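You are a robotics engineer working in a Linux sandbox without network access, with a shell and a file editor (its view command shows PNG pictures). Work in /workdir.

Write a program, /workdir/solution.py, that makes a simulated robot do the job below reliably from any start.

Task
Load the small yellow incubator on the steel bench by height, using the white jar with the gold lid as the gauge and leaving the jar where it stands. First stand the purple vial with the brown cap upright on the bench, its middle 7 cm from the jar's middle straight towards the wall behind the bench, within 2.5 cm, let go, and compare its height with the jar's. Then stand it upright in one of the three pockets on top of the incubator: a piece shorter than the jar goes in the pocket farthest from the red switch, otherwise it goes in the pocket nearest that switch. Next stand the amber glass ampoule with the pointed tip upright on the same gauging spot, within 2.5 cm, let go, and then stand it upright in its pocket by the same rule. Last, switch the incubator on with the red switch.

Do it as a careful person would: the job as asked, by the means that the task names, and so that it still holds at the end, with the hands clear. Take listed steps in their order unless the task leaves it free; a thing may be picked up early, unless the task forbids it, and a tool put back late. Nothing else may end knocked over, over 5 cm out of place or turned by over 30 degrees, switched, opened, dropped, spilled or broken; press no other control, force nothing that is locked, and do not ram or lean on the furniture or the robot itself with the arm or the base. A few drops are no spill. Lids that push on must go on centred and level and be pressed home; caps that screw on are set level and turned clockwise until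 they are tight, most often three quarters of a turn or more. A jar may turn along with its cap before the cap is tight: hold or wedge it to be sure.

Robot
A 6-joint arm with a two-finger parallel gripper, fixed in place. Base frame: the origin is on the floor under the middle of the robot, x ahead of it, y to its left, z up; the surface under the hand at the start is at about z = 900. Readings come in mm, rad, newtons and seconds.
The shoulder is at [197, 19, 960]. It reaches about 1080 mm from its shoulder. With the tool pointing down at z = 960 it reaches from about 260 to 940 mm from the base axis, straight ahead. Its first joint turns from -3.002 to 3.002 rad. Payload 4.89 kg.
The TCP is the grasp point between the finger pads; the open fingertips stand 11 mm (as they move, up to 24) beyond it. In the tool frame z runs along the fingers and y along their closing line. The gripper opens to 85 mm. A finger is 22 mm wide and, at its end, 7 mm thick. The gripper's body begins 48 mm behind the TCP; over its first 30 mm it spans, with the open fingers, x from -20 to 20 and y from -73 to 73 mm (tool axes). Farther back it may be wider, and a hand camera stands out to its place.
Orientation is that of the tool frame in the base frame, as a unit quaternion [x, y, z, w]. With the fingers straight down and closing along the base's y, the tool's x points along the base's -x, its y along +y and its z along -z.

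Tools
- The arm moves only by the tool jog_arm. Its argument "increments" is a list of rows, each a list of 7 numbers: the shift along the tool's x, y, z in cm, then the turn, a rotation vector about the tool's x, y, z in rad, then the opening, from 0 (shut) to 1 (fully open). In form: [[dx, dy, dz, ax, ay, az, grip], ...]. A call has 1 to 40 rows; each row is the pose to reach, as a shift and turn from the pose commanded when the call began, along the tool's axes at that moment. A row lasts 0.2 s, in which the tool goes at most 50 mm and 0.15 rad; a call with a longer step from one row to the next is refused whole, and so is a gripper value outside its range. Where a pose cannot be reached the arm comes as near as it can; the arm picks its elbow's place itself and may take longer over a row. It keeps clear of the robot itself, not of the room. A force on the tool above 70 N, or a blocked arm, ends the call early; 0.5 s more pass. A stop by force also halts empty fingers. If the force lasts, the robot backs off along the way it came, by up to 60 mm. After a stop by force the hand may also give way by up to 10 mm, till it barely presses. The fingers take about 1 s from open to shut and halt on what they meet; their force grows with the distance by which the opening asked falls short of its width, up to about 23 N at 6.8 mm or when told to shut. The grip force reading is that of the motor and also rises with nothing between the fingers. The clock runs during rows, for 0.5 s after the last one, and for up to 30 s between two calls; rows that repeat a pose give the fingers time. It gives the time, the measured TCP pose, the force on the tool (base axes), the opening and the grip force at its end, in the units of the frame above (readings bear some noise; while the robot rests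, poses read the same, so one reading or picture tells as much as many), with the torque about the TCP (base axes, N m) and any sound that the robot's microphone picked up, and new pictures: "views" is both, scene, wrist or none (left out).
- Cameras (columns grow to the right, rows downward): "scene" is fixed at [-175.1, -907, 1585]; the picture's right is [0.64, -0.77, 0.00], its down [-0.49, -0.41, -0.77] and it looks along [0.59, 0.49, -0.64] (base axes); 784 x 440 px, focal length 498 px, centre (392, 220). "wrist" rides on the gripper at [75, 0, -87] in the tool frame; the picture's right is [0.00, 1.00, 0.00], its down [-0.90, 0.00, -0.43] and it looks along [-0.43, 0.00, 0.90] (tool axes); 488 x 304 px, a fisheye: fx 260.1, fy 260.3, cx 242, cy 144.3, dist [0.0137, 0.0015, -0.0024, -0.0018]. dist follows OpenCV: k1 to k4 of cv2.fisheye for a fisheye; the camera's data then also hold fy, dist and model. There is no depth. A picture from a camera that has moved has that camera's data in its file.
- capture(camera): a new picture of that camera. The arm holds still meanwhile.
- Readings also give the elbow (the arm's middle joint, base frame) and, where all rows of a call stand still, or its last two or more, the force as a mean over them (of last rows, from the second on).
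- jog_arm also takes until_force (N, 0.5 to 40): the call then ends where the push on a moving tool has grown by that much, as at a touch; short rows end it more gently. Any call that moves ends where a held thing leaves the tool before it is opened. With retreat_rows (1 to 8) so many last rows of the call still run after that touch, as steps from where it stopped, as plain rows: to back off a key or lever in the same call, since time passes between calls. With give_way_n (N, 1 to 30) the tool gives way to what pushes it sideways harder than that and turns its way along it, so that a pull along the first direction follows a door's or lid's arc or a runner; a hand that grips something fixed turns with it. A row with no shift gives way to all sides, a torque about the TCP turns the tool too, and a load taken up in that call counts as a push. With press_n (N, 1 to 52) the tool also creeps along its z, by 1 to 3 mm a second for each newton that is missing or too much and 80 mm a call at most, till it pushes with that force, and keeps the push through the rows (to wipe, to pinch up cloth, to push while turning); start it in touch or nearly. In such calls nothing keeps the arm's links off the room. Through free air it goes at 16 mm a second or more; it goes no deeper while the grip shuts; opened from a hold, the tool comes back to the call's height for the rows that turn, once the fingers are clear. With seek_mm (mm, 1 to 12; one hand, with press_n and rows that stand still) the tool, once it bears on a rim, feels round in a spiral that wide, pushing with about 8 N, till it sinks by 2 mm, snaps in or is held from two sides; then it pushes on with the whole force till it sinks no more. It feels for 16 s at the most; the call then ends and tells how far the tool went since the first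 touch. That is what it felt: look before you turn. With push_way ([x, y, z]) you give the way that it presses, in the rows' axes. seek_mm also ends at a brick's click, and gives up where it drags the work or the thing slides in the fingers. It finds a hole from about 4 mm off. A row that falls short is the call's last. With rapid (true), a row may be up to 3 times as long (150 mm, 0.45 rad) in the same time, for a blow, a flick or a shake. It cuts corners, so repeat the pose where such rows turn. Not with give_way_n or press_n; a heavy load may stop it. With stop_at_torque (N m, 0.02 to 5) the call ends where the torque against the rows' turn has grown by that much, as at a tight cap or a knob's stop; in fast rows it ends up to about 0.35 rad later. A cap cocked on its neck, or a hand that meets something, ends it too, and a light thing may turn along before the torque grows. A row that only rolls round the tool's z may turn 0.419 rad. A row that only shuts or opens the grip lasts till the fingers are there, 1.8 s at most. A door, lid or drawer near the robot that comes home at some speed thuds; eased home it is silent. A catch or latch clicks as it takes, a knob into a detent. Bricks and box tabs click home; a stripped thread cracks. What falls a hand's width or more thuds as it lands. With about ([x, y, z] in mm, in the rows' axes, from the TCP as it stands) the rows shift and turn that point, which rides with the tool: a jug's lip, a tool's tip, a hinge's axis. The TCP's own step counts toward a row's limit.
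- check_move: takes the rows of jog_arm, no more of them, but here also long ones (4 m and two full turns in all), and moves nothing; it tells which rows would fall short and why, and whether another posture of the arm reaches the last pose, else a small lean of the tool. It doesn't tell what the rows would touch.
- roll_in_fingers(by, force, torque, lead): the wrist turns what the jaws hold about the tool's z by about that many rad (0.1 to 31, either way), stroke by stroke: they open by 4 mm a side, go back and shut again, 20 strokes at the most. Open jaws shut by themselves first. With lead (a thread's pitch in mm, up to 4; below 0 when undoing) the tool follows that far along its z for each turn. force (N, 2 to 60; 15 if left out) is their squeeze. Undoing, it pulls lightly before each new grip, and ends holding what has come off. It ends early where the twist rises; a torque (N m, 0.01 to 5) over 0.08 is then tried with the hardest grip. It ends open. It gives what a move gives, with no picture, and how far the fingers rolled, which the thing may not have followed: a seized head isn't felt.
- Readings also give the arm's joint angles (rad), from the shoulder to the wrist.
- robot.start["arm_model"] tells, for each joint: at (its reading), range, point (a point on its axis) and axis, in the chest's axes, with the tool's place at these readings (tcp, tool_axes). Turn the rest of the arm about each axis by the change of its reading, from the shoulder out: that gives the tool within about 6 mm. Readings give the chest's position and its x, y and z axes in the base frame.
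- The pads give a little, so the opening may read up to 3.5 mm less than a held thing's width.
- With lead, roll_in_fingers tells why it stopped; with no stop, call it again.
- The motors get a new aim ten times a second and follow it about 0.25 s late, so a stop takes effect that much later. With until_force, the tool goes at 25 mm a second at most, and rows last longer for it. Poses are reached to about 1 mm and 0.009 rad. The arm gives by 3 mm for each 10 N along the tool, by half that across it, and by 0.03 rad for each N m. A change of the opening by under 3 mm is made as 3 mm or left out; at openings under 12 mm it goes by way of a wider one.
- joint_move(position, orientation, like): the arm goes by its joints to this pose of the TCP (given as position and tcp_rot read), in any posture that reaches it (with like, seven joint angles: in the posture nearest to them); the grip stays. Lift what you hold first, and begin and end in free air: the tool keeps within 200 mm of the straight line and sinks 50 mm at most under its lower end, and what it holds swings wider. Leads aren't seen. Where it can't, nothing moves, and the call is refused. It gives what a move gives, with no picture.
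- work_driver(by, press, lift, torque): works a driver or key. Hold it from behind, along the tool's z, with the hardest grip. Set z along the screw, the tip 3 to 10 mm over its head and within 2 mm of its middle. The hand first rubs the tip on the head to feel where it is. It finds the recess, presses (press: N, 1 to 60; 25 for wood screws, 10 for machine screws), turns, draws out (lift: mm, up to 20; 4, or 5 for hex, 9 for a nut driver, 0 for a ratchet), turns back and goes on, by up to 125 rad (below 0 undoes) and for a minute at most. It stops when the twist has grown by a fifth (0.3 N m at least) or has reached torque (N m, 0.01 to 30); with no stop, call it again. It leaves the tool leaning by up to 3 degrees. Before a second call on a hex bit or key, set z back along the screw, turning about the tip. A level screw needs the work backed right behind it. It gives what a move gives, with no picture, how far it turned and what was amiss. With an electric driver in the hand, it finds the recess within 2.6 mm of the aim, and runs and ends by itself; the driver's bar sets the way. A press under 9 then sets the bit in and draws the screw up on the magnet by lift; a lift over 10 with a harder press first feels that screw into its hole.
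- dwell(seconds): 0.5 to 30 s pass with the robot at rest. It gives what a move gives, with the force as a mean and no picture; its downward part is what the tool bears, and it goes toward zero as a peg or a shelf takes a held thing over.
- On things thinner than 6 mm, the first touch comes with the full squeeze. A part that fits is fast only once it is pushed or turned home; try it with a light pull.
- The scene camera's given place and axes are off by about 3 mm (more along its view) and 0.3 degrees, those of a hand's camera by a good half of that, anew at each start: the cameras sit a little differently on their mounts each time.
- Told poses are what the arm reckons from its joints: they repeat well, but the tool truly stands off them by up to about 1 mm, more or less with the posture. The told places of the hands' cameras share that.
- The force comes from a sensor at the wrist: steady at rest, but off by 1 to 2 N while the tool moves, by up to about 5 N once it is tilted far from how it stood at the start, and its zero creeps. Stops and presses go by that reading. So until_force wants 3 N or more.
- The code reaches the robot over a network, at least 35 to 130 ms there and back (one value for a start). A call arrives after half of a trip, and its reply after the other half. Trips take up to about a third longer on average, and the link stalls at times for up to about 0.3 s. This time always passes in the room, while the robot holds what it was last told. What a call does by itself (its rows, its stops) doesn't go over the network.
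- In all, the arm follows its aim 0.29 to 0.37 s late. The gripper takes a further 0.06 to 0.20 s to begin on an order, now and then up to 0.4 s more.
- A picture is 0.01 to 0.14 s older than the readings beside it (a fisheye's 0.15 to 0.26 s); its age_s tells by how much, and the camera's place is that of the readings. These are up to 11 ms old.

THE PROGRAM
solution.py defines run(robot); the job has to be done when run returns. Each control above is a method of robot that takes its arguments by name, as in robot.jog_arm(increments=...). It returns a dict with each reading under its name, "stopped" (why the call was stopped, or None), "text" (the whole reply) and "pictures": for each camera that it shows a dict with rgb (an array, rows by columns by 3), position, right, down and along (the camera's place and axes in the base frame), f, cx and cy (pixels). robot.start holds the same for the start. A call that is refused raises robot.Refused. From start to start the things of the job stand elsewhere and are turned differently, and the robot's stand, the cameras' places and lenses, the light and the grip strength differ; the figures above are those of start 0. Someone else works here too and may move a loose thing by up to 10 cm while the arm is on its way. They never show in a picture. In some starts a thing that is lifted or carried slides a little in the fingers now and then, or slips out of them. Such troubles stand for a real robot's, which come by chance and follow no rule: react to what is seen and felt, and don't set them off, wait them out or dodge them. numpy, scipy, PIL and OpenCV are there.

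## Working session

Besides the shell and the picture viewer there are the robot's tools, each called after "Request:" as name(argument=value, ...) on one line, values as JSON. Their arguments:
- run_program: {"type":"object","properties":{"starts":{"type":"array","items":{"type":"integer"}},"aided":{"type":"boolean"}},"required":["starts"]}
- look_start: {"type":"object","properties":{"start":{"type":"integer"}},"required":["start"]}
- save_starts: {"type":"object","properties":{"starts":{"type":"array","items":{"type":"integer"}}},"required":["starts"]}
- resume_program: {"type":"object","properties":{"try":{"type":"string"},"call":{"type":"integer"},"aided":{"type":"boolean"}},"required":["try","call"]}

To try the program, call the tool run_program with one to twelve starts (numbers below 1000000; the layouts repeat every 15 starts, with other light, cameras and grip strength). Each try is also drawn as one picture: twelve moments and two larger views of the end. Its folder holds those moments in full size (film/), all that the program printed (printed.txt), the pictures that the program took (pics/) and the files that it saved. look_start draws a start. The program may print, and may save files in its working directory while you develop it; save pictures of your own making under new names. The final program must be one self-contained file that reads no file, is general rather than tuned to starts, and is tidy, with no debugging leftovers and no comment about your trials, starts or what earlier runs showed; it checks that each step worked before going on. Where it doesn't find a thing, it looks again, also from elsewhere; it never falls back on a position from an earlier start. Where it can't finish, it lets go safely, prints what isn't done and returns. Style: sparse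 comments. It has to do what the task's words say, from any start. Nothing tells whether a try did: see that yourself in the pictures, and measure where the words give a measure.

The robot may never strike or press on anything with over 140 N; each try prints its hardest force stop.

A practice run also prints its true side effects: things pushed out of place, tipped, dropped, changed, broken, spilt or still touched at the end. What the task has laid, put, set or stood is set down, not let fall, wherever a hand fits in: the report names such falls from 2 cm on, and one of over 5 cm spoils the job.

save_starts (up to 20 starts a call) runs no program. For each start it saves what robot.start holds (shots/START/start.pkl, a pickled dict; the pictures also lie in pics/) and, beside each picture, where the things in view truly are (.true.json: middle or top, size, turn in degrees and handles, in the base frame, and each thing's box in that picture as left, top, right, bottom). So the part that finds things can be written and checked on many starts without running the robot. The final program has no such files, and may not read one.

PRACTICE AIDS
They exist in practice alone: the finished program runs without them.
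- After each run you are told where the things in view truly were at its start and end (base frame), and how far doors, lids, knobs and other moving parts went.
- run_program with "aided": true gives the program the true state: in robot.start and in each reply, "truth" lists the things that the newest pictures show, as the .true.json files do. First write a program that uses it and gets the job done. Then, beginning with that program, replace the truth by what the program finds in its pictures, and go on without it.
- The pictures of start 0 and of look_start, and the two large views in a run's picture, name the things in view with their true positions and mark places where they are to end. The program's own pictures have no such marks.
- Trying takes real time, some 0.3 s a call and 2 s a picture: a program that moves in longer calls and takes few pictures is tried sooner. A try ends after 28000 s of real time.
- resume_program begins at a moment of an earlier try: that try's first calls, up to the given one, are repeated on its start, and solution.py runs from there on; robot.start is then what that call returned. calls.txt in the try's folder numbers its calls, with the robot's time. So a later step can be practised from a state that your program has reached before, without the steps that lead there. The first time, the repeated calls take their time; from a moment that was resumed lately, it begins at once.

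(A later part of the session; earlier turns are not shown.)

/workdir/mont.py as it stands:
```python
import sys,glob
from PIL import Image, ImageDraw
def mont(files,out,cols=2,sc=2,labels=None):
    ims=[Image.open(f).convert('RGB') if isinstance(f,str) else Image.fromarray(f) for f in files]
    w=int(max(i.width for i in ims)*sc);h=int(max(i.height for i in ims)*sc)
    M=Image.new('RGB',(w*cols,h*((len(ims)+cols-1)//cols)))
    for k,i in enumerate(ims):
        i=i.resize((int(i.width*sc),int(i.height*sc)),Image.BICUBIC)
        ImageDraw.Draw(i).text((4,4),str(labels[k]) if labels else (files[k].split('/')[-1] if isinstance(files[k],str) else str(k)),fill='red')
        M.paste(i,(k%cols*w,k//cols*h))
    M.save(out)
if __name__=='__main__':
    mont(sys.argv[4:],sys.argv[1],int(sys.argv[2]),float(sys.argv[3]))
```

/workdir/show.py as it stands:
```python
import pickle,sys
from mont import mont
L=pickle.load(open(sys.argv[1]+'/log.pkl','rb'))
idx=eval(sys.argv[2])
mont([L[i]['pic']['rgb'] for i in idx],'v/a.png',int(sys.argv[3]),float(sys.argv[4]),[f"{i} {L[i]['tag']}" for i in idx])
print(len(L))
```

View /workdir/v/a.png

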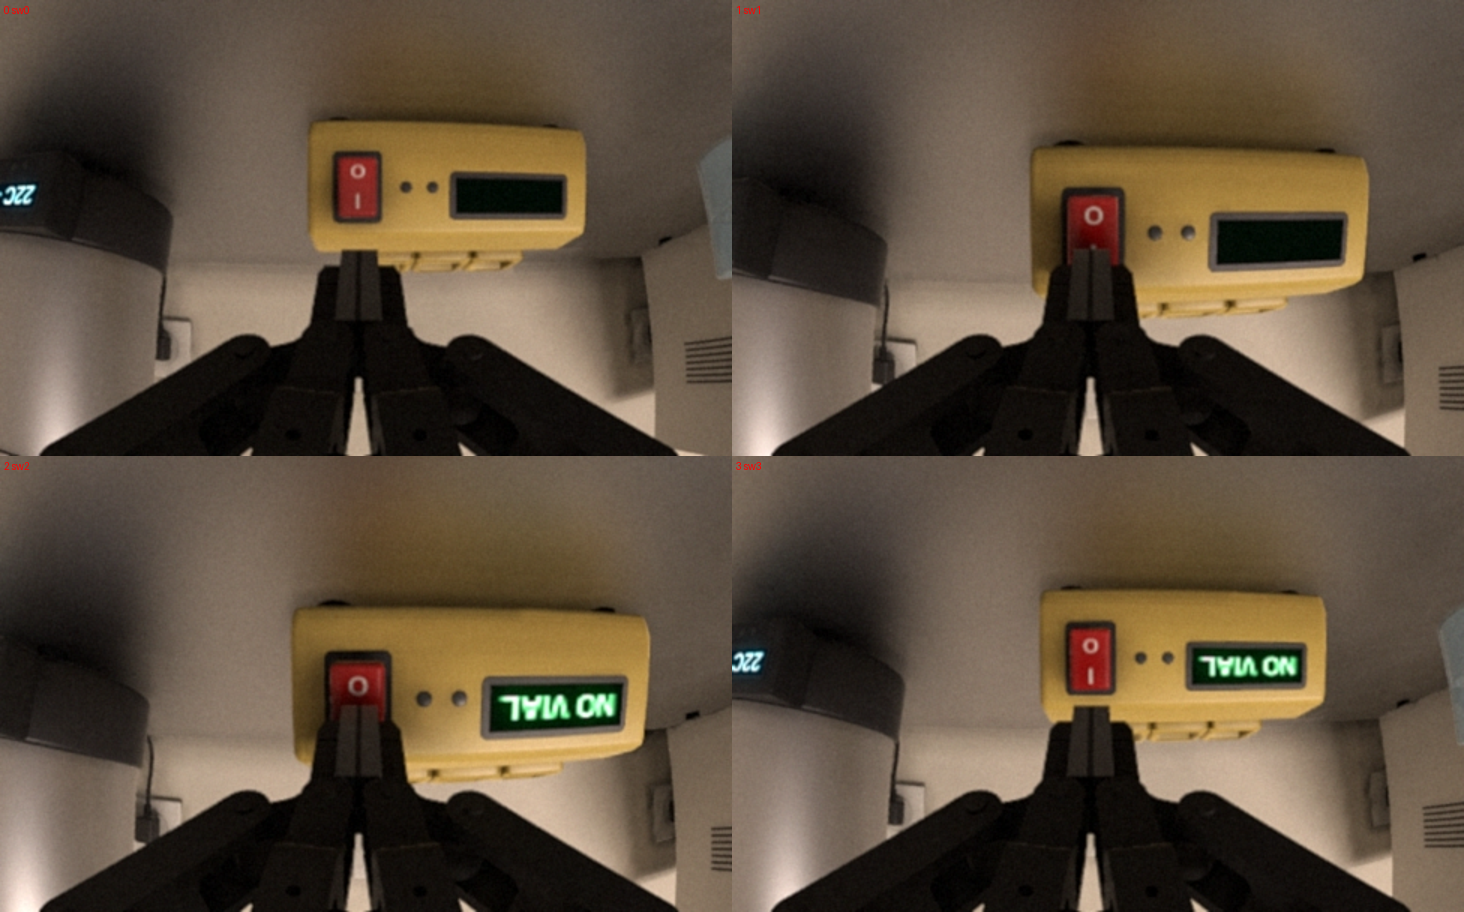

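Request:
run_program(starts=[1,2,3,5,6,10], aided=true)

```text
start 1: the program ran to its end; ended at 111 s after 85 calls; force stops 0; side effects: none; picture: runs/005_start1/film.png
truly, at the start (base frame, mm): spore test vial middle [244.0, -442.0, 924.0], turned 74.0 degrees; sterilizing bench top top [488.0, -191.0, 900.0], turned -135.0 degrees; test incubator left pocket top [406.0, -655.0, 945.0], turned -135.0 degrees; lifting ampoule middle [177.0, -541.0, 928.0], turned 47.0 degrees; test incubator right pocket top [358.0, -703.0, 945.0], turned -135.0 degrees; test incubator power switch middle [300.0, -668.0, 942.0], turned to -7.0 degrees (shut -7.0, open 7.0); lid of the jar of firming cream middle [71.0, -636.0, 948.0], turned 135.0 degrees; jar of firming cream middle [71.0, -636.0, 925.0], turned 135.0 degrees
truly, at the end (base frame, mm): spore test vial middle [406.0, -655.0, 969.0], turned 75.0 degrees; test incubator left pocket top [406.0, -655.0, 945.0], turned -135.0 degrees; lifting ampoule middle [358.0, -703.0, 973.0], turned 49.0 degrees; test incubator right pocket top [358.0, -703.0, 945.0], turned -135.0 degrees; test incubator power switch middle [300.0, -668.0, 942.0], turned to -7.0 degrees (shut -7.0, open 7.0); test incubator middle [366.0, -663.0, 933.0], turned -135.0 degrees; lid of the jar of firming cream middle [71.0, -636.0, 948.0], turned 135.0 degrees; jar of firming cream middle [71.0, -636.0, 925.0], turned 135.0 degrees; sterilizing bench fourth stack top drawer middle [196.0, -601.0, 744.0], slid to 0.0 (shut 0.0, open 359.0); water still middle [194.0, -916.0, 1005.0], turned -135.0 degrees; water still start button middle [98.0, -873.0, 935.0], slid to -0.0 (shut 0.0, open 3.0); steam sterilizer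 dip tube middle [516.0, -460.0, 1034.0], slid to -0.0 (shut 0.0, open 110.0); sterilizer feed cup middle [516.0, -460.0, 945.0], turned 135.0 degrees; test incubator cord middle [494.0, -817.0, 920.0]; water still lid middle [196.0, -920.0, 1140.0], turned to -0.0 degrees (shut 0.0, open 100.0); test incubator plug middle [570.0, -896.0, 1022.0], turned -135.0 degrees
truly, parts that move: test incubator power switch turns from -7 (shut) to 7 (open) degrees: -7 at the start, -7 to -6.9 on the way, -7 at the end; steam sterilizer dip tube slides from 0 (shut) to 110 (open) mm: -0 at the start, -0 to -0 on the way, -0 at the end; steam sterilizer program dial turns from 0 (shut) to 60 (open) degrees: 0 at the start, 0 to 0 on the way, 0 at the end; steam sterilizer door bolt slides from 0 (shut) to 30 (open) mm: 0 at the start, 0 to 0 on the way, 0 at the end; steam sterilizer start button slides from 0 (shut) to 3 (open) mm: -0 at the start, -0 to -0 on the way, -0 at the end; water still lid turns from 0 (shut) to 100 (open) degrees: -0 at the start, -0 to -0 on the way, -0 at the end; sterilizing bench fourth stack top drawer slides from 0 (shut) to 359 (open) mm: 0 at the start, 0 to 0 on the way, 0 at the end; water still start button slides from 0 (shut) to 3 (open) mm: -0 at the start, -0 to -0 on the way, -0 at the end
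.7 1048.3] [356.1, -700.9, 1048.5]  [0.3, 0.6, -0.5] 34.4 0.2 []
    placed spore test vial [405.0, -655.0, 969.0] 0 [945.0, 993.0]
    placed lifting ampoule [357.0, -702.0, 973.0] 0 [945.0, 1001.0]
go 101.9 [ 214.3 -559.3 1073.3] [214.1, -559.2, 1071.8]  [0.7, 0.4, 0.4] 34.4 0.1 []
go 104.0 [ 260.7 -627.7 1006.2] [260.6, -626.9, 1006.6]  [1.6, 2.7, 0.3] 0.0 17.3 []
    sw0 spore test vial [405.0, -655.0, 969.0] 0 [945.0, 993.0]
    sw0 lifting ampoule [357.0, -702.0, 973.0] 0 [945.0, 1001.0]
go 106.1 [ 283.2 -650.2  974.4] [283.7, -651.1, 974.2]  [1.5, 3.2, -0.2] 0.0 17.9 []
go 109.4 [ 291.7 -658.7  962.3] [287.0, -654.3, 970.6] stopped in row 14: the force on the tool changed by as much as was asked; the commanded pose now lies on the r [1.4, 3.7, 2.7] 0.0 12.2 []
False
go 110.9 [ 258.2 -625.2 1009.7] [258.3, -624.6, 1008.5]  [2.3, 1.8, -0.5] 0.0 18.5 []
    sw3 spore test vial [406.0, -655.0, 969.0] 0 [945.0, 993.0]
    sw3 lifting ampoule [358.0, -703.0, 973.0] 0 [945.0, 1001.0]

start 2: the program ran to its end; ended at 122 s after 85 calls; force stops 0; side effects: none; picture: runs/005_start2/film.png
truly, at the start (base frame, mm): spore test vial middle [387.0, -367.0, 924.0], turned 116.0 degrees; test incubator left pocket top [441.0, -690.0, 945.0], turned -135.0 degrees; lifting ampoule middle [325.0, -501.0, 928.0], turned 108.0 degrees; test incubator right pocket top [393.0, -738.0, 945.0], turned -135.0 degrees; test incubator power switch middle [335.0, -703.0, 942.0], turned to -7.0 degrees (shut -7.0, open 7.0); glass beaker middle [-127.0, -919.0, 965.0], turned 135.0 degrees; lid of the jar of firming cream middle [106.0, -672.0, 948.0], turned 135.0 degrees; jar of firming cream middle [106.0, -672.0, 925.0], turned 135.0 degrees;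 water still start button middle [133.0, -908.0, 935.0], slid to -0.0 (shut 0.0, open 3.0); water still lid middle [231.0, -956.0, 1140.0], turned to -0.0 degrees (shut 0.0, open 100.0); water still middle [230.0, -951.0, 1005.0], turned -135.0 degrees; sterilizing bench fifth stack top drawer middle [-119.0, -987.0, 744.0], slid to 0.0 (shut 0.0, open 359.0)
truly, at the end (base frame, mm): spore test vial middle [441.0, -690.0, 969.0], turned 117.0 degrees; test incubator left pocket top [441.0, -690.0, 945.0], turned -135.0 degrees; lifting ampoule middle [394.0, -739.0, 973.0], turned 108.0 degrees; test incubator right pocket top [393.0, -739.0, 945.0], turned -135.0 degrees; test incubator power switch middle [336.0, -704.0, 942.0], turned to 7.0 degrees (shut -7.0, open 7.0); test incubator middle [401.0, -699.0, 933.0], turned -135.0 degrees; lid of the jar of firming cream middle [106.0, -672.0, 948.0], turned 135.0 degrees; jar of firming cream middle [106.0, -672.0, 925.0], turned 135.0 degrees; water still middle [230.0, -951.0, 1005.0], turned -135.0 degrees; water still start button middle [133.0, -908.0, 935.0], slid to -0.0 (shut 0.0, open 3.0); steam sterilizer dip tube middle [552.0, -495.0, 1034.0], slid to -0.0 (shut 0.0, open 110.0); sterilizer feed cup middle [552.0, -495.0, 945.0], turned 135.0 degrees; test incubator cord middle [529.0, -853.0, 920.0]; water still lid middle [231.0, -956.0, 1140.0], turned to -0.0 degrees (shut 0.0, open 100.0)
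truly, parts that move: test incubator power switch turns from -7 (shut) to 7 (open) degrees: -7 at the start, -7 to 7 on the way, 7 at the end; water still start button slides from 0 (shut) to 3 (open) mm: -0 at the start, -0 to -0 on the way, -0 at the end; water still lid turns from 0 (shut) to 100 (open) degrees: -0 at the start, -0 to -0 on the way, -0 at the end; sterilizing bench fifth stack top drawer slides from 0 (shut) to 359 (open) mm: 0 at the start, 0 to 0 on the way, 0 at the end; steam sterilizer dip tube slides from 0 (shut) to 110 (open) mm: -0 at the start, -0 to -0 on the way, -0 at the end; steam sterilizer program dial turns from 0 (shut) to 60 (open) degrees: 0 at the start, 0 to 0 on the way, 0 at the end; steam sterilizer door bolt slides from 0 (shut) to 30 (open) mm: 0 at the start, 0 to 0 on the way, 0 at the end; steam sterilizer start button slides from 0 (shut) to 3 (open) mm: -0 at the start, -0 to -0 on the way, -0 at the end
 -735.4, 1048.1]  [0.1, -0.5, -0.7] 34.0 0.0 []
    placed spore test vial [441.0, -689.0, 969.0] 0 [945.0, 993.0]
    placed lifting ampoule [393.0, -739.0, 973.0] 0 [945.0, 1001.0]
go 112.5 [ 249.3 -594.3 1073.3] [249.9, -593.6, 1073.8]  [0.1, -0.2, -0.1] 34.0 0.1 []
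go 114.7 [ 295.7 -663.7 1006.2] [295.7, -663.6, 1006.3]  [0.1, -1.1, 0.5] 0.0 17.7 []
    sw0 spore test vial [441.0, -689.0, 969.0] 0 [945.0, 993.0]
    sw0 lifting ampoule [393.0, -739.0, 973.0] 0 [945.0, 1001.0]
go 117.0 [ 318.2 -686.2  974.4] [318.7, -685.8, 974.5]  [0.6, -1.3, 0.6] 0.0 17.8 []
go 120.7 [ 326.7 -694.7  962.3] [323.0, -691.6, 968.2] stopped in row 16: the force on the tool changed by as much as was asked; the commanded pose now lies on the r [0.5, -0.7, 2.9] 0.0 12.3 ['heard: click']
True
go 122.3 [ 293.2 -661.2 1009.7] [294.0, -660.7, 1009.1]  [1.1, -1.4, 0.2] 0.0 17.7 []
    sw3 spore test vial [441.0, -690.0, 969.0] 0 [945.0, 993.0]
    sw3 lifting ampoule [394.0, -739.0, 973.0] 0 [945.0, 1001.0]

start 3: the program ran to its end; ended at 117 s after 85 calls; force stops 0; side effects: none; picture: runs/005_start3/film.png
truly, at the start (base frame, mm): spore test vial middle [378.0, -379.0, 924.0], turned 111.0 degrees; test incubator left pocket top [441.0, -690.0, 945.0], turned -135.0 degrees; lifting ampoule middle [368.0, -465.0, 928.0], turned -77.0 degrees; test incubator right pocket top [393.0, -738.0, 945.0], turned -135.0 degrees; test incubator power switch middle [335.0, -703.0, 942.0], turned to -7.0 degrees (shut -7.0, open 7.0); glass beaker middle [-127.0, -919.0, 965.0], turned 135.0 degrees; lid of the jar of firming cream middle [106.0, -672.0, 948.0], turned 135.0 degrees; jar of firming cream middle [106.0, -672.0, 925.0], turned 135.0 degrees; water still start button middle [133.0, -908.0, 935.0], slid to -0.0 (shut 0.0, open 3.0); water still lid middle [231.0, -956.0, 1140.0], turned to -0.0 degrees (shut 0.0, open 100.0); water still middle [230.0, -951.0, 1005.0], turned -135.0 degrees; sterilizing bench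 fifth stack top drawer middle [-119.0, -987.0, 744.0], slid to 0.0 (shut 0.0, open 359.0)
truly, at the end (base frame, mm): spore test vial middle [441.0, -690.0, 969.0], turned 111.0 degrees; test incubator left pocket top [442.0, -690.0, 945.0], turned -134.0 degrees; lifting ampoule middle [392.0, -740.0, 973.0], turned -75.0 degrees; test incubator right pocket top [394.0, -739.0, 945.0], turned -134.0 degrees; test incubator power switch middle [336.0, -705.0, 942.0], turned to 7.0 degrees (shut -7.0, open 7.0); test incubator middle [402.0, -699.0, 933.0], turned -134.0 degrees; jar of firming cream middle [106.0, -672.0, 925.0], turned 135.0 degrees; sterilizing bench fourth stack top drawer middle [232.0, -636.0, 744.0], slid to 0.0 (shut 0.0, open 359.0); water still middle [230.0, -951.0, 1005.0], turned -135.0 degrees; water still start button middle [133.0, -908.0, 935.0], slid to -0.0 (shut 0.0, open 3.0); steam sterilizer dip tube middle [552.0, -495.0, 1034.0], slid to -0.0 (shut 0.0, open 110.0); sterilizer feed cup middle [552.0, -495.0, 945.0], turned 135.0 degrees; test incubator cord middle [529.0, -853.0, 920.0]; water still lid middle [231.0, -956.0, 1140.0], turned to -0.0 degrees (shut 0.0, open 100.0); test incubator plug middle [606.0, -931.0, 1022.0], turned -135.0 degrees
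truly, parts that move: test incubator power switch turns from -7 (shut) to 7 (open) degrees: -7 at the start, -7 to 7 on the way, 7 at the end; water still start button slides from 0 (shut) to 3 (open) mm: -0 at the start, -0 to -0 on the way, -0 at the end; water still lid turns from 0 (shut) to 100 (open) degrees: -0 at the start, -0 to -0 on the way, -0 at the end; sterilizing bench fifth stack top drawer slides from 0 (shut) to 359 (open) mm: 0 at the start, 0 to 0 on the way, 0 at the end; steam sterilizer dip tube slides from 0 (shut) to 110 (open) mm: -0 at the start, -0 to -0 on the way, -0 at the end; steam sterilizer program dial turns from 0 (shut) to 60 (open) degrees: 0 at the start, 0 to 0 on the way, 0 at the end; steam sterilizer door bolt slides from 0 (shut) to 30 (open) mm: 0 at the start, 0 to 0 on the way, 0 at the end; steam sterilizer start button slides from 0 (shut) to 3 (open) mm: -0 at the start, -0 to -0 on the way, -0 at the end
0.7, -735.2, 1048.1]  [0.1, 0.1, 0.0] 33.6 0.0 []
    placed spore test vial [441.0, -689.0, 969.0] 0 [945.0, 993.0]
    placed lifting ampoule [391.0, -739.0, 973.0] 0 [945.0, 1001.0]
go 106.7 [ 249.3 -594.3 1073.3] [248.5, -593.9, 1071.8]  [0.4, -0.3, 0.2] 33.6 0.1 []
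go 108.9 [ 295.7 -663.7 1006.2] [295.7, -664.6, 1006.6]  [0.4, 0.2, 0.6] 0.0 24.6 []
    sw0 spore test vial [441.0, -689.0, 969.0] 0 [945.0, 993.0]
    sw0 lifting ampoule [391.0, -739.0, 973.0] 0 [945.0, 1001.0]
go 111.0 [ 318.2 -686.2  974.4] [318.4, -686.5, 974.2]  [0.5, -0.3, 0.7] 0.0 24.4 []
go 115.2 [ 326.7 -694.7  962.3] [323.9, -691.7, 968.0] stopped in row 17: the force on the tool changed by as much as was asked; the commanded pose now lies on the r [-0.6, 1.4, 2.0] 0.0 20.2 ['heard: click']
True
go 116.7 [ 293.2 -661.2 1009.7] [293.1, -661.1, 1009.1]  [1.0, -0.4, 0.4] 0.0 24.6 []
    sw3 spore test vial [441.0, -690.0, 969.0] 0 [945.0, 993.0]
    sw3 lifting ampoule [392.0, -740.0, 973.0] 0 [945.0, 1001.0]

start 5: the program ran to its end; ended at 118 s after 85 calls; force stops 0; side effects: none; picture: runs/005_start5/film.png
truly, at the start (base frame, mm): spore test vial middle [250.0, -431.0, 924.0], turned 77.0 degrees; test incubator left pocket top [406.0, -655.0, 945.0], turned -135.0 degrees; lifting ampoule middle [159.0, -377.0, 928.0], turned 16.0 degrees; test incubator right pocket top [358.0, -703.0, 945.0], turned -135.0 degrees; test incubator power switch middle [300.0, -668.0, 942.0], turned to -7.0 degrees (shut -7.0, open 7.0); glass beaker middle [-163.0, -884.0, 965.0], turned 135.0 degrees; lid of the jar of firming cream middle [71.0, -636.0, 948.0], turned 135.0 degrees; jar of firming cream middle [71.0, -636.0, 925.0], turned 135.0 degrees; water still start button middle [98.0, -873.0, 935.0], slid to -0.0 (shut 0.0, open 3.0); water still lid middle [196.0, -920.0, 1140.0], turned to -0.0 degrees (shut 0.0, open 100.0); water still middle [194.0, -916.0, 1005.0], turned -135.0 degrees
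truly, at the end (base frame, mm): spore test vial middle [406.0, -656.0, 969.0], turned 77.0 degrees; test incubator left pocket top [406.0, -655.0, 945.0], turned -134.0 degrees; lifting ampoule middle [358.0, -704.0, 973.0], turned 18.0 degrees; test incubator right pocket top [359.0, -704.0, 945.0], turned -134.0 degrees; test incubator power switch middle [300.0, -669.0, 942.0], turned to 7.0 degrees (shut -7.0, open 7.0); test incubator middle [366.0, -664.0, 933.0], turned -134.0 degrees; lid of the jar of firming cream middle [71.0, -636.0, 948.0], turned 135.0 degrees; jar of firming cream middle [71.0, -636.0, 925.0], turned 135.0 degrees; water still middle [194.0, -916.0, 1005.0], turned -135.0 degrees; water still start button middle [98.0, -873.0, 935.0], slid to -0.0 (shut 0.0, open 3.0); steam sterilizer dip tube middle [516.0, -460.0, 1034.0], slid to -0.0 (shut 0.0, open 110.0); sterilizer feed cup middle [516.0, -460.0, 945.0], turned 135.0 degrees; test incubator cord middle [494.0, -817.0, 920.0]; water still lid middle [196.0, -920.0, 1140.0], turned to -0.0 degrees (shut 0.0, open 100.0)
truly, parts that move: test incubator power switch turns from -7 (shut) to 7 (open) degrees: -7 at the start, -7 to 7 on the way, 7 at the end; water still start button slides from 0 (shut) to 3 (open) mm: -0 at the start, -0 to -0 on the way, -0 at the end; water still lid turns from 0 (shut) to 100 (open) degrees: -0 at the start, -0 to -0 on the way, -0 at the end; steam sterilizer dip tube slides from 0 (shut) to 110 (open) mm: -0 at the start, -0 to -0 on the way, -0 at the end; steam sterilizer program dial turns from 0 (shut) to 60 (open) degrees: 0 at the start, 0 to 0 on the way, 0 at the end; steam sterilizer door bolt slides from 0 (shut) to 30 (open)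 mm: 0 at the start, 0 to 0 on the way, 0 at the end; steam sterilizer start button slides from 0 (shut) to 3 (open) mm: -0 at the start, -0 to -0 on the way, -0 at the end; sterilizing bench fourth stack top drawer slides from 0 (shut) to 359 (open) mm: 0 at the start, 0 to 0 on the way, 0 at the end
.9, -700.5, 1047.9]  [0.2, 0.7, -0.1] 33.6 0.1 []
    placed spore test vial [406.0, -655.0, 969.0] 0 [945.0, 993.0]
    placed lifting ampoule [357.0, -703.0, 973.0] 0 [945.0, 1001.0]
go 107.9 [ 214.3 -559.3 1073.3] [215.3, -558.8, 1074.1]  [0.4, 0.4, -0.4] 33.6 0.0 []
go 110.0 [ 260.7 -627.7 1006.2] [260.2, -628.1, 1006.5]  [0.5, 1.8, 0.0] 0.0 30.2 []
    sw0 spore test vial [406.0, -655.0, 969.0] 0 [945.0, 993.0]
    sw0 lifting ampoule [357.0, -703.0, 973.0] 0 [945.0, 1001.0]
go 112.2 [ 283.2 -650.2  974.4] [283.8, -650.3, 974.1]  [0.3, 2.3, -0.1] 0.0 29.9 []
go 116.1 [ 291.7 -658.7  962.3] [288.4, -655.7, 968.1] stopped in row 16: the force on the tool changed by as much as was asked; the commanded pose now lies on the r [-0.2, 2.7, 2.4] 0.0 27.2 ['heard: click']
True
go 117.6 [ 258.2 -625.2 1009.7] [258.3, -624.3, 1008.6]  [0.5, 2.0, -0.2] 0.0 30.0 []
    sw3 spore test vial [406.0, -656.0, 969.0] 0 [945.0, 993.0]
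    sw3 lifting ampoule [358.0, -704.0, 973.0] 0 [945.0, 1001.0]

start 6: the program ran to its end; ended at 116 s after 85 calls; force stops 0; side effects: none; picture: runs/005_start6/film.png
truly, at the start (base frame, mm): spore test vial middle [389.0, -420.0, 924.0], turned 135.0 degrees; sterilizing bench top top [523.0, -297.0, 900.0], turned -135.0 degrees; test incubator left pocket top [441.0, -761.0, 945.0], turned -135.0 degrees; lifting ampoule middle [174.0, -498.0, 928.0], turned -81.0 degrees; test incubator right pocket top [393.0, -809.0, 945.0], turned -135.0 degrees; test incubator power switch middle [335.0, -774.0, 942.0], turned to -7.0 degrees (shut -7.0, open 7.0); steam sterilizer door bolt middle [652.0, -305.0, 1135.0], slid to 0.0 (shut 0.0, open 30.0); steam sterilizer program dial middle [584.0, -371.0, 1050.0], turned to 0.0 degrees (shut 0.0, open 60.0); steam sterilizer door middle [750.0, -238.0, 1051.0], turned to 0.0 degrees (shut 0.0, open 105.0); steam sterilizer start button middle [592.0, -379.0, 960.0], slid to -0.0 (shut 0.0, open 3.0); steam sterilizer dip tube middle [552.0, -566.0, 1034.0], slid to -0.0 (shut 0.0, open 110.0); steam sterilizer middle [789.0, -441.0, 1045.0], turned -135.0 degrees
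truly, at the end (base frame, mm): spore test vial middle [442.0, -761.0, 969.0], turned 136.0 degrees; sterilizing bench top top [523.0, -297.0, 900.0], turned -135.0 degrees; test incubator left pocket top [442.0, -761.0, 945.0], turned -134.0 degrees; lifting ampoule middle [395.0, -809.0, 973.0], turned -81.0 degrees; test incubator right pocket top [394.0, -810.0, 945.0], turned -134.0 degrees; test incubator power switch middle [336.0, -776.0, 942.0], turned to 7.0 degrees (shut -7.0, open 7.0); test incubator middle [402.0, -770.0, 933.0], turned -134.0 degrees; lid of the jar of firming cream middle [106.0, -742.0, 948.0], turned 135.0 degrees; jar of firming cream middle [106.0, -742.0, 925.0], turned 135.0 degrees; sterilizing bench fourth stack top drawer middle [232.0, -707.0, 744.0], slid to 0.0 (shut 0.0, open 359.0); water still middle [230.0, -1022.0, 1005.0], turned -135.0 degrees; water still start button middle [133.0, -979.0, 935.0], slid to -0.0 (shut 0.0, open 3.0); steam sterilizer dip tube middle [552.0, -566.0, 1034.0], slid to -0.0 (shut 0.0, open 110.0); sterilizer feed cup middle [552.0, -566.0, 945.0], turned 135.0 degrees; test incubator cord middle [529.0, -923.0, 920.0]; water still lid middle [231.0, -1026.0, 1140.0], turned to -0.0 degrees (shut 0.0, open 100.0)
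truly, parts that move: test incubator power switch turns from -7 (shut) to 7 (open) degrees: -7 at the start, -7 to 7 on the way, 7 at the end; steam sterilizer door bolt slides from 0 (shut) to 30 (open) mm: 0 at the start, 0 to 0 on the way, 0 at the end; steam sterilizer program dial turns from 0 (shut) to 60 (open) degrees: 0 at the start, 0 to 0 on the way, 0 at the end; steam sterilizer door turns from 0 (shut) to 105 (open) degrees: 0 at the start, 0 to 0 on the way, 0 at the end; steam sterilizer start button slides from 0 (shut) to 3 (open) mm: -0 at the start, -0 to -0 on the way, -0 at the end; steam sterilizer dip tube slides from 0 (shut) to 110 (open) mm: -0 at the start, -0 to -0 on the way, -0 at the end; water still lid turns from 0 (shut) to 100 (open) degrees: -0 at the start, -0 to -0 on the way, -0 at the end; sterilizing bench fourth stack top drawer slides from 0 (shut) to 359 (open) mm: 0 at the start, 0 to 0 on the way, 0 at the end
947.0, 1003.0]
grip 34.3 0.0 [-0.4, -0.1, -0.3] [390.6, -806.6, 992.0]
go 103.8 [ 390.7 -806.7 1048.3] [390.7, -806.5, 1048.2]  [-0.4, 0.4, 0.1] 34.3 0.1 []
    placed spore test vial [441.0, -761.0, 969.0] 0 [945.0, 993.0]
    placed lifting ampoule [394.0, -808.0, 973.0] 0 [945.0, 1001.0]
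go 106.1 [ 249.3 -665.3 1073.3] [249.8, -664.9, 1072.5]  [0.6, -0.2, 0.2] 34.3 0.0 []
go 108.2 [ 295.7 -733.7 1006.2] [295.5, -734.2, 1006.8]  [-1.0, 1.1, -0.4] 0.0 23.8 []
    sw0 spore test vial [441.0, -761.0, 969.0] 0 [945.0, 993.0]
    sw0 lifting ampoule [394.0, -808.0, 973.0] 0 [945.0, 1001.0]
go 110.3 [ 318.2 -756.2  974.4] [318.6, -756.5, 974.2]  [0.1, 1.2, -0.1] 0.0 23.7 []
go 114.7 [ 326.7 -764.7  962.3] [324.6, -763.1, 968.1]  [-4.0, 6.2, 9.7] 0.0 19.7 ['heard: click']
True
go 116.2 [ 293.2 -731.2 1009.7] [295.6, -732.6, 1004.8]  [-0.1, 0.4, -0.5] 0.0 23.2 []
    sw3 spore test vial [442.0, -761.0, 969.0] 0 [945.0, 993.0]
    sw3 lifting ampoule [395.0, -809.0, 973.0] 0 [945.0, 1001.0]

start 10: the program ran to its end; ended at 118 s after 85 calls; force stops 0; side effects: none; picture: runs/005_start10/film.png
truly, at the start (base frame, mm): spore test vial middle [267.0, -369.0, 924.0], turned 164.0 degrees; sterilizing bench top top [488.0, -191.0, 900.0], turned -135.0 degrees; test incubator left pocket top [406.0, -655.0, 945.0], turned -135.0 degrees; lifting ampoule middle [317.0, -387.0, 928.0], turned -52.0 degrees; test incubator right pocket top [358.0, -703.0, 945.0], turned -135.0 degrees; test incubator power switch middle [300.0, -668.0, 942.0], turned to -7.0 degrees (shut -7.0, open 7.0); steam sterilizer dip tube middle [516.0, -460.0, 1034.0], slid to -0.0 (shut 0.0, open 110.0); sterilizer feed cup middle [516.0, -460.0, 945.0], turned 135.0 degrees; test incubator middle [366.0, -663.0, 933.0], turned -135.0 degrees; steam sterilizer door bolt middle [617.0, -199.0, 1135.0], slid to 0.0 (shut 0.0, open 30.0); lid of the jar of firming cream middle [71.0, -636.0, 948.0], turned 135.0 degrees; steam sterilizer middle [754.0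, -335.0, 1045.0], turned -135.0 degrees; jar of firming cream middle [71.0, -636.0, 925.0], turned 135.0 degrees
truly, at the end (base frame, mm): spore test vial middle [407.0, -655.0, 969.0], turned 164.0 degrees; test incubator left pocket top [406.0, -655.0, 945.0], turned -135.0 degrees; lifting ampoule middle [358.0, -702.0, 973.0], turned -53.0 degrees; test incubator right pocket top [358.0, -704.0, 945.0], turned -135.0 degrees; test incubator power switch middle [300.0, -669.0, 942.0], turned to 7.0 degrees (shut -7.0, open 7.0); test incubator middle [366.0, -663.0, 933.0], turned -135.0 degrees; jar of firming cream middle [71.0, -636.0, 925.0], turned 135.0 degrees; water still middle [194.0, -916.0, 1005.0], turned -135.0 degrees; water still start button middle [98.0, -873.0, 935.0], slid to -0.0 (shut 0.0, open 3.0); steam sterilizer dip tube middle [516.0, -460.0, 1034.0], slid to -0.0 (shut 0.0, open 110.0); sterilizer feed cup middle [516.0, -460.0, 945.0], turned 135.0 degrees; test incubator cord middle [494.0, -817.0, 920.0]; water still lid middle [196.0, -920.0, 1140.0], turned to -0.0 degrees (shut 0.0, open 100.0)
truly, parts that move: test incubator power switch turns from -7 (shut) to 7 (open) degrees: -7 at the start, -7 to 7 on the way, 7 at the end; steam sterilizer dip tube slides from 0 (shut) to 110 (open) mm: -0 at the start, -0 to -0 on the way, -0 at the end; steam sterilizer door bolt slides from 0 (shut) to 30 (open) mm: 0 at the start, 0 to 0 on the way, 0 at the end; steam sterilizer program dial turns from 0 (shut) to 60 (open) degrees: 0 at the start, 0 to 0 on the way, 0 at the end; steam sterilizer start button slides from 0 (shut) to 3 (open) mm: -0 at the start, -0 to -0 on the way, -0 at the end; water still lid turns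 from 0 (shut) to 100 (open) degrees: -0 at the start, -0 to -0 on the way, -0 at the end; sterilizing bench fourth stack top drawer slides from 0 (shut) to 359 (open) mm: 0 at the start, 0 to 0 on the way, 0 at the end; water still start button slides from 0 (shut) to 3 (open) mm: -0 at the start, -0 to -0 on the way, -0 at the end
355.3, -700.4, 1048.3]  [1.3, 0.9, -0.1] 34.0 0.0 []
    placed spore test vial [406.0, -655.0, 969.0] 0 [945.0, 993.0]
    placed lifting ampoule [359.0, -702.0, 973.0] 0 [945.0, 1001.0]
go 107.8 [ 214.3 -559.3 1073.3] [215.1, -558.8, 1072.1]  [0.5, 0.6, 0.1] 34.0 0.1 []
go 109.9 [ 260.7 -627.7 1006.2] [260.4, -628.2, 1006.7]  [2.0, 1.8, 1.7] 0.0 15.7 []
    sw0 spore test vial [406.0, -655.0, 969.0] 0 [945.0, 993.0]
    sw0 lifting ampoule [359.0, -702.0, 973.0] 0 [945.0, 1001.0]
go 112.1 [ 283.2 -650.2  974.4] [283.0, -650.5, 975.0]  [1.3, 2.8, 2.3] 0.0 16.4 []
go 116.2 [ 291.7 -658.7  962.3] [288.6, -655.9, 968.1] stopped in row 17: the force on the tool changed by as much as was asked; the commanded pose now lies on the r [-0.2, 3.1, 3.9] 0.0 10.2 ['heard: click']
True
go 117.7 [ 258.2 -625.2 1009.7] [258.3, -625.1, 1009.1]  [1.5, 1.4, 1.4] 0.0 15.8 []
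    sw3 spore test vial [407.0, -655.0, 969.0] 0 [945.0, 993.0]
    sw3 lifting ampoule [358.0, -702.0, 973.0] 0 [945.0, 1001.0]
```

```bash
cd /workdir; cat > slip.py <<'E'
import pickle,sys,numpy as np
for d in sys.argv[1:]:
    L=pickle.load(open(d+'/log.pkl','rb')); print(d)
    n='spore test vial'; k=0; out=[]
    for l in L:
        if l['tag']=='far':
            k+=1; n=['spore test vial','lifting ampoule'][k-1]
        t=[t for t in l['truth'] if t['name']==n]
        if not t: continue
        t=t[0]
        if l['gap']<20 and l['gap']>1: out.append(f"{l['tag']}:{np.round(l['R'].T@(np.array(t['centre'])-l['p'])).astype(int).tolist()},{t['tilt']}")
        elif l['tag'] in('far','near','at'): out.append(f"{l['tag']}:{t['centre'][:2]}")
    print('  ',' '.join(out).replace(', ',',').replace('.0',''))
E
python3 slip.py runs/005_*; python3 show.py runs/005_start5 "[0,1,2,3,8,9,11,12,13,14,16,17,18,22,24,25,27,30,31,32]" 4 1
```

```text
runs/005_start1
   far:[244,-442] near:[244,-442] at:[244,-442] lifted:[0,0,26],1 overjar:[0,0,25],1 overspot:[0,0,26],1 lifted2:[1,0,27],0 overpocket:[1,0,26],1 inpocket:[1,0,26],0 far:[177,-541] near:[177,-541] at:[177,-541] lifted:[-5,0,11],0 overjar:[-4,0,11],0 overspot:[-4,0,12],0 lifted2:[0,0,17],0 overpocket:[0,0,17],1 inpocket:[-1,0,18],0
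runs/005_start10
   far:[267,-369] near:[267,-369] at:[267,-369] lifted:[0,0,26],0 overjar:[0,0,25],0 overspot:[-1,1,25],0 lifted2:[1,0,26],1 overpocket:[0,0,26],1 inpocket:[1,0,27],1 far:[317,-387] near:[317,-387] at:[317,-387] lifted:[-4,0,11],0 overjar:[-4,0,11],0 overspot:[-4,0,10],0 lifted2:[0,0,18],0 overpocket:[-1,0,18],0 inpocket:[-1,1,18],0
runs/005_start2
   far:[387,-367] near:[387,-367] at:[387,-367] lifted:[0,0,26],1 overjar:[1,-1,25],1 overspot:[1,0,25],1 lifted2:[1,0,27],1 overpocket:[0,0,27],1 inpocket:[1,-1,27],1 far:[325,-501] near:[325,-501] at:[325,-501] lifted:[-3,-1,11],0 overjar:[-3,-1,11],0 overspot:[-3,0,11],0 lifted2:[-1,0,17],0 overpocket:[-1,0,17],0 inpocket:[-1,-1,18],0
runs/005_start3
   far:[378,-379] near:[378,-379] at:[378,-379] lifted:[-1,-1,25],1 overjar:[0,-1,25],1 overspot:[0,0,26],1 lifted2:[1,0,26],1 overpocket:[1,0,26],1 inpocket:[1,0,26],0 far:[368,-465] near:[368,-465] at:[368,-465] lifted:[-4,0,10],0 overjar:[-4,0,11],0 overspot:[-4,0,11],0 lifted2:[0,-1,17],0 overpocket:[-1,0,17],1 inpocket:[0,0,18],0
runs/005_start5
   far:[250,-431] near:[250,-431] at:[250,-431] lifted:[1,-1,26],1 overjar:[1,0,26],1 overspot:[1,-1,26],1 lifted2:[0,0,26],1 overpocket:[-1,0,27],0 inpocket:[0,0,26],0 far:[159,-377] near:[159,-377] at:[159,-377] lifted:[-3,0,11],0 overjar:[-2,0,11],0 overspot:[-2,0,12],0 lifted2:[-1,1,17],0 overpocket:[-1,0,18],0 inpocket:[0,0,18],0
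runs/005_start6
   far:[389,-420] near:[389,-420] at:[389,-420] lifted:[0,0,24],1 overjar:[0,1,24],1 overspot:[0,0,25],1 lifted2:[0,0,27],0 overpocket:[0,0,27],0 inpocket:[0,0,27],0 far:[174,-498] near:[174,-498] at:[174,-498] lifted:[-3,0,11],0 overjar:[-3,1,11],1 overspot:[-3,1,11],0 lifted2:[-1,1,18],0 overpocket:[-1,1,17],0 inpocket:[-1,1,17],0Traceback (most recent call last):
  File "/workdir/show.py", line 5, in <module>
    mont([L[i]['pic']['rgb'] for i in idx],'v/a.png',int(sys.argv[3]),float(sys.argv[4]),[f"{i} {L[i]['tag']}" for i in idx])
          ~^^^
IndexError: list index out of range
```

View /workdir/v/a.png

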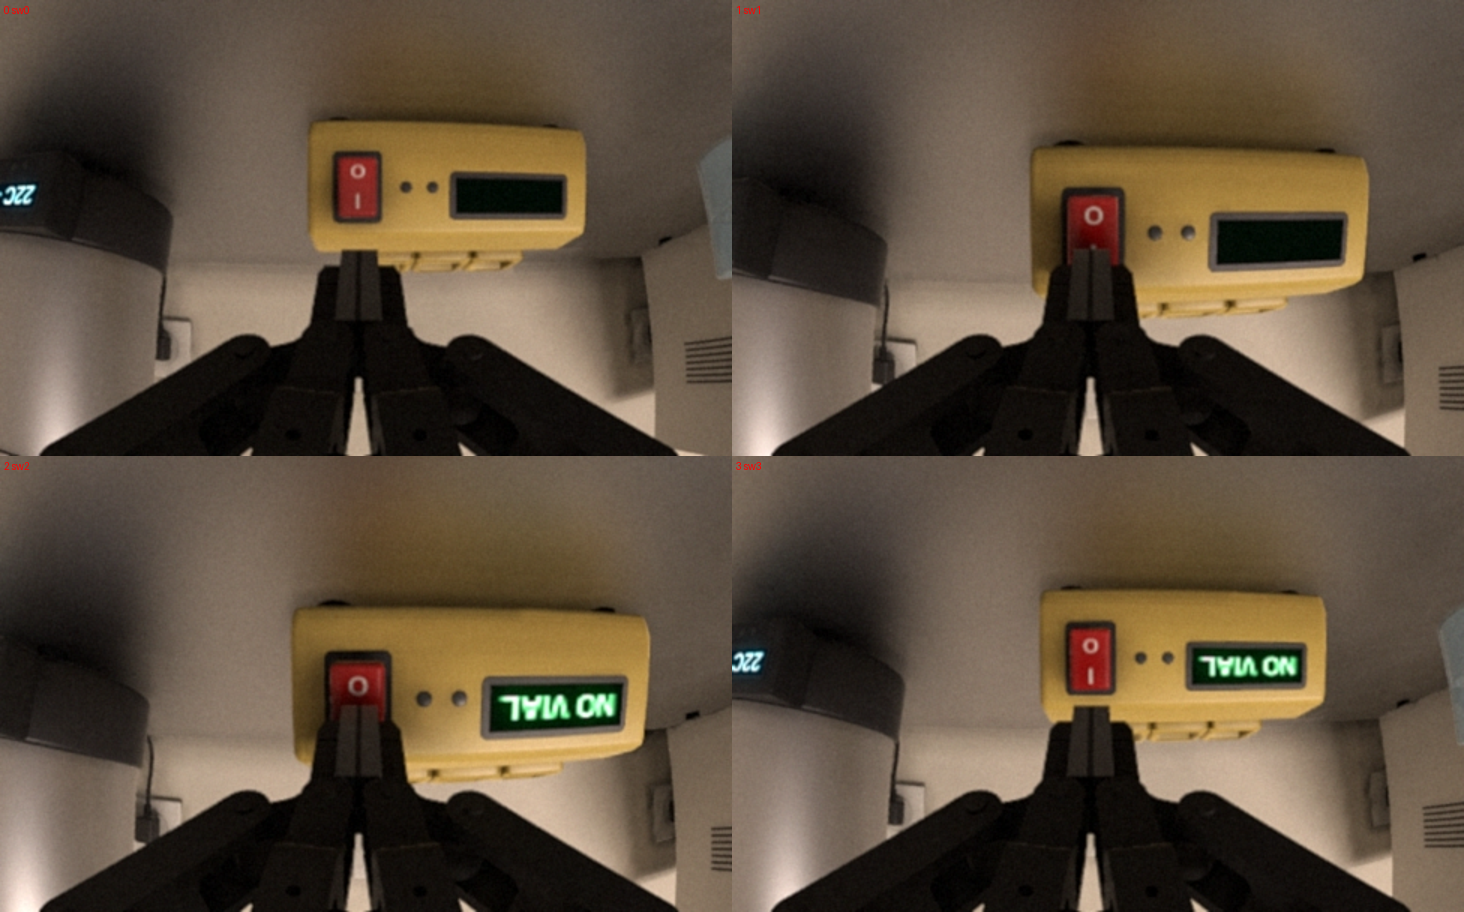

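```bash
cd /workdir; python3 show.py runs/005_start5 "[0,2,3,8,10,11,12,13,14,15,20,22,25,26,28,29]" 4 1
```

```text
32
```

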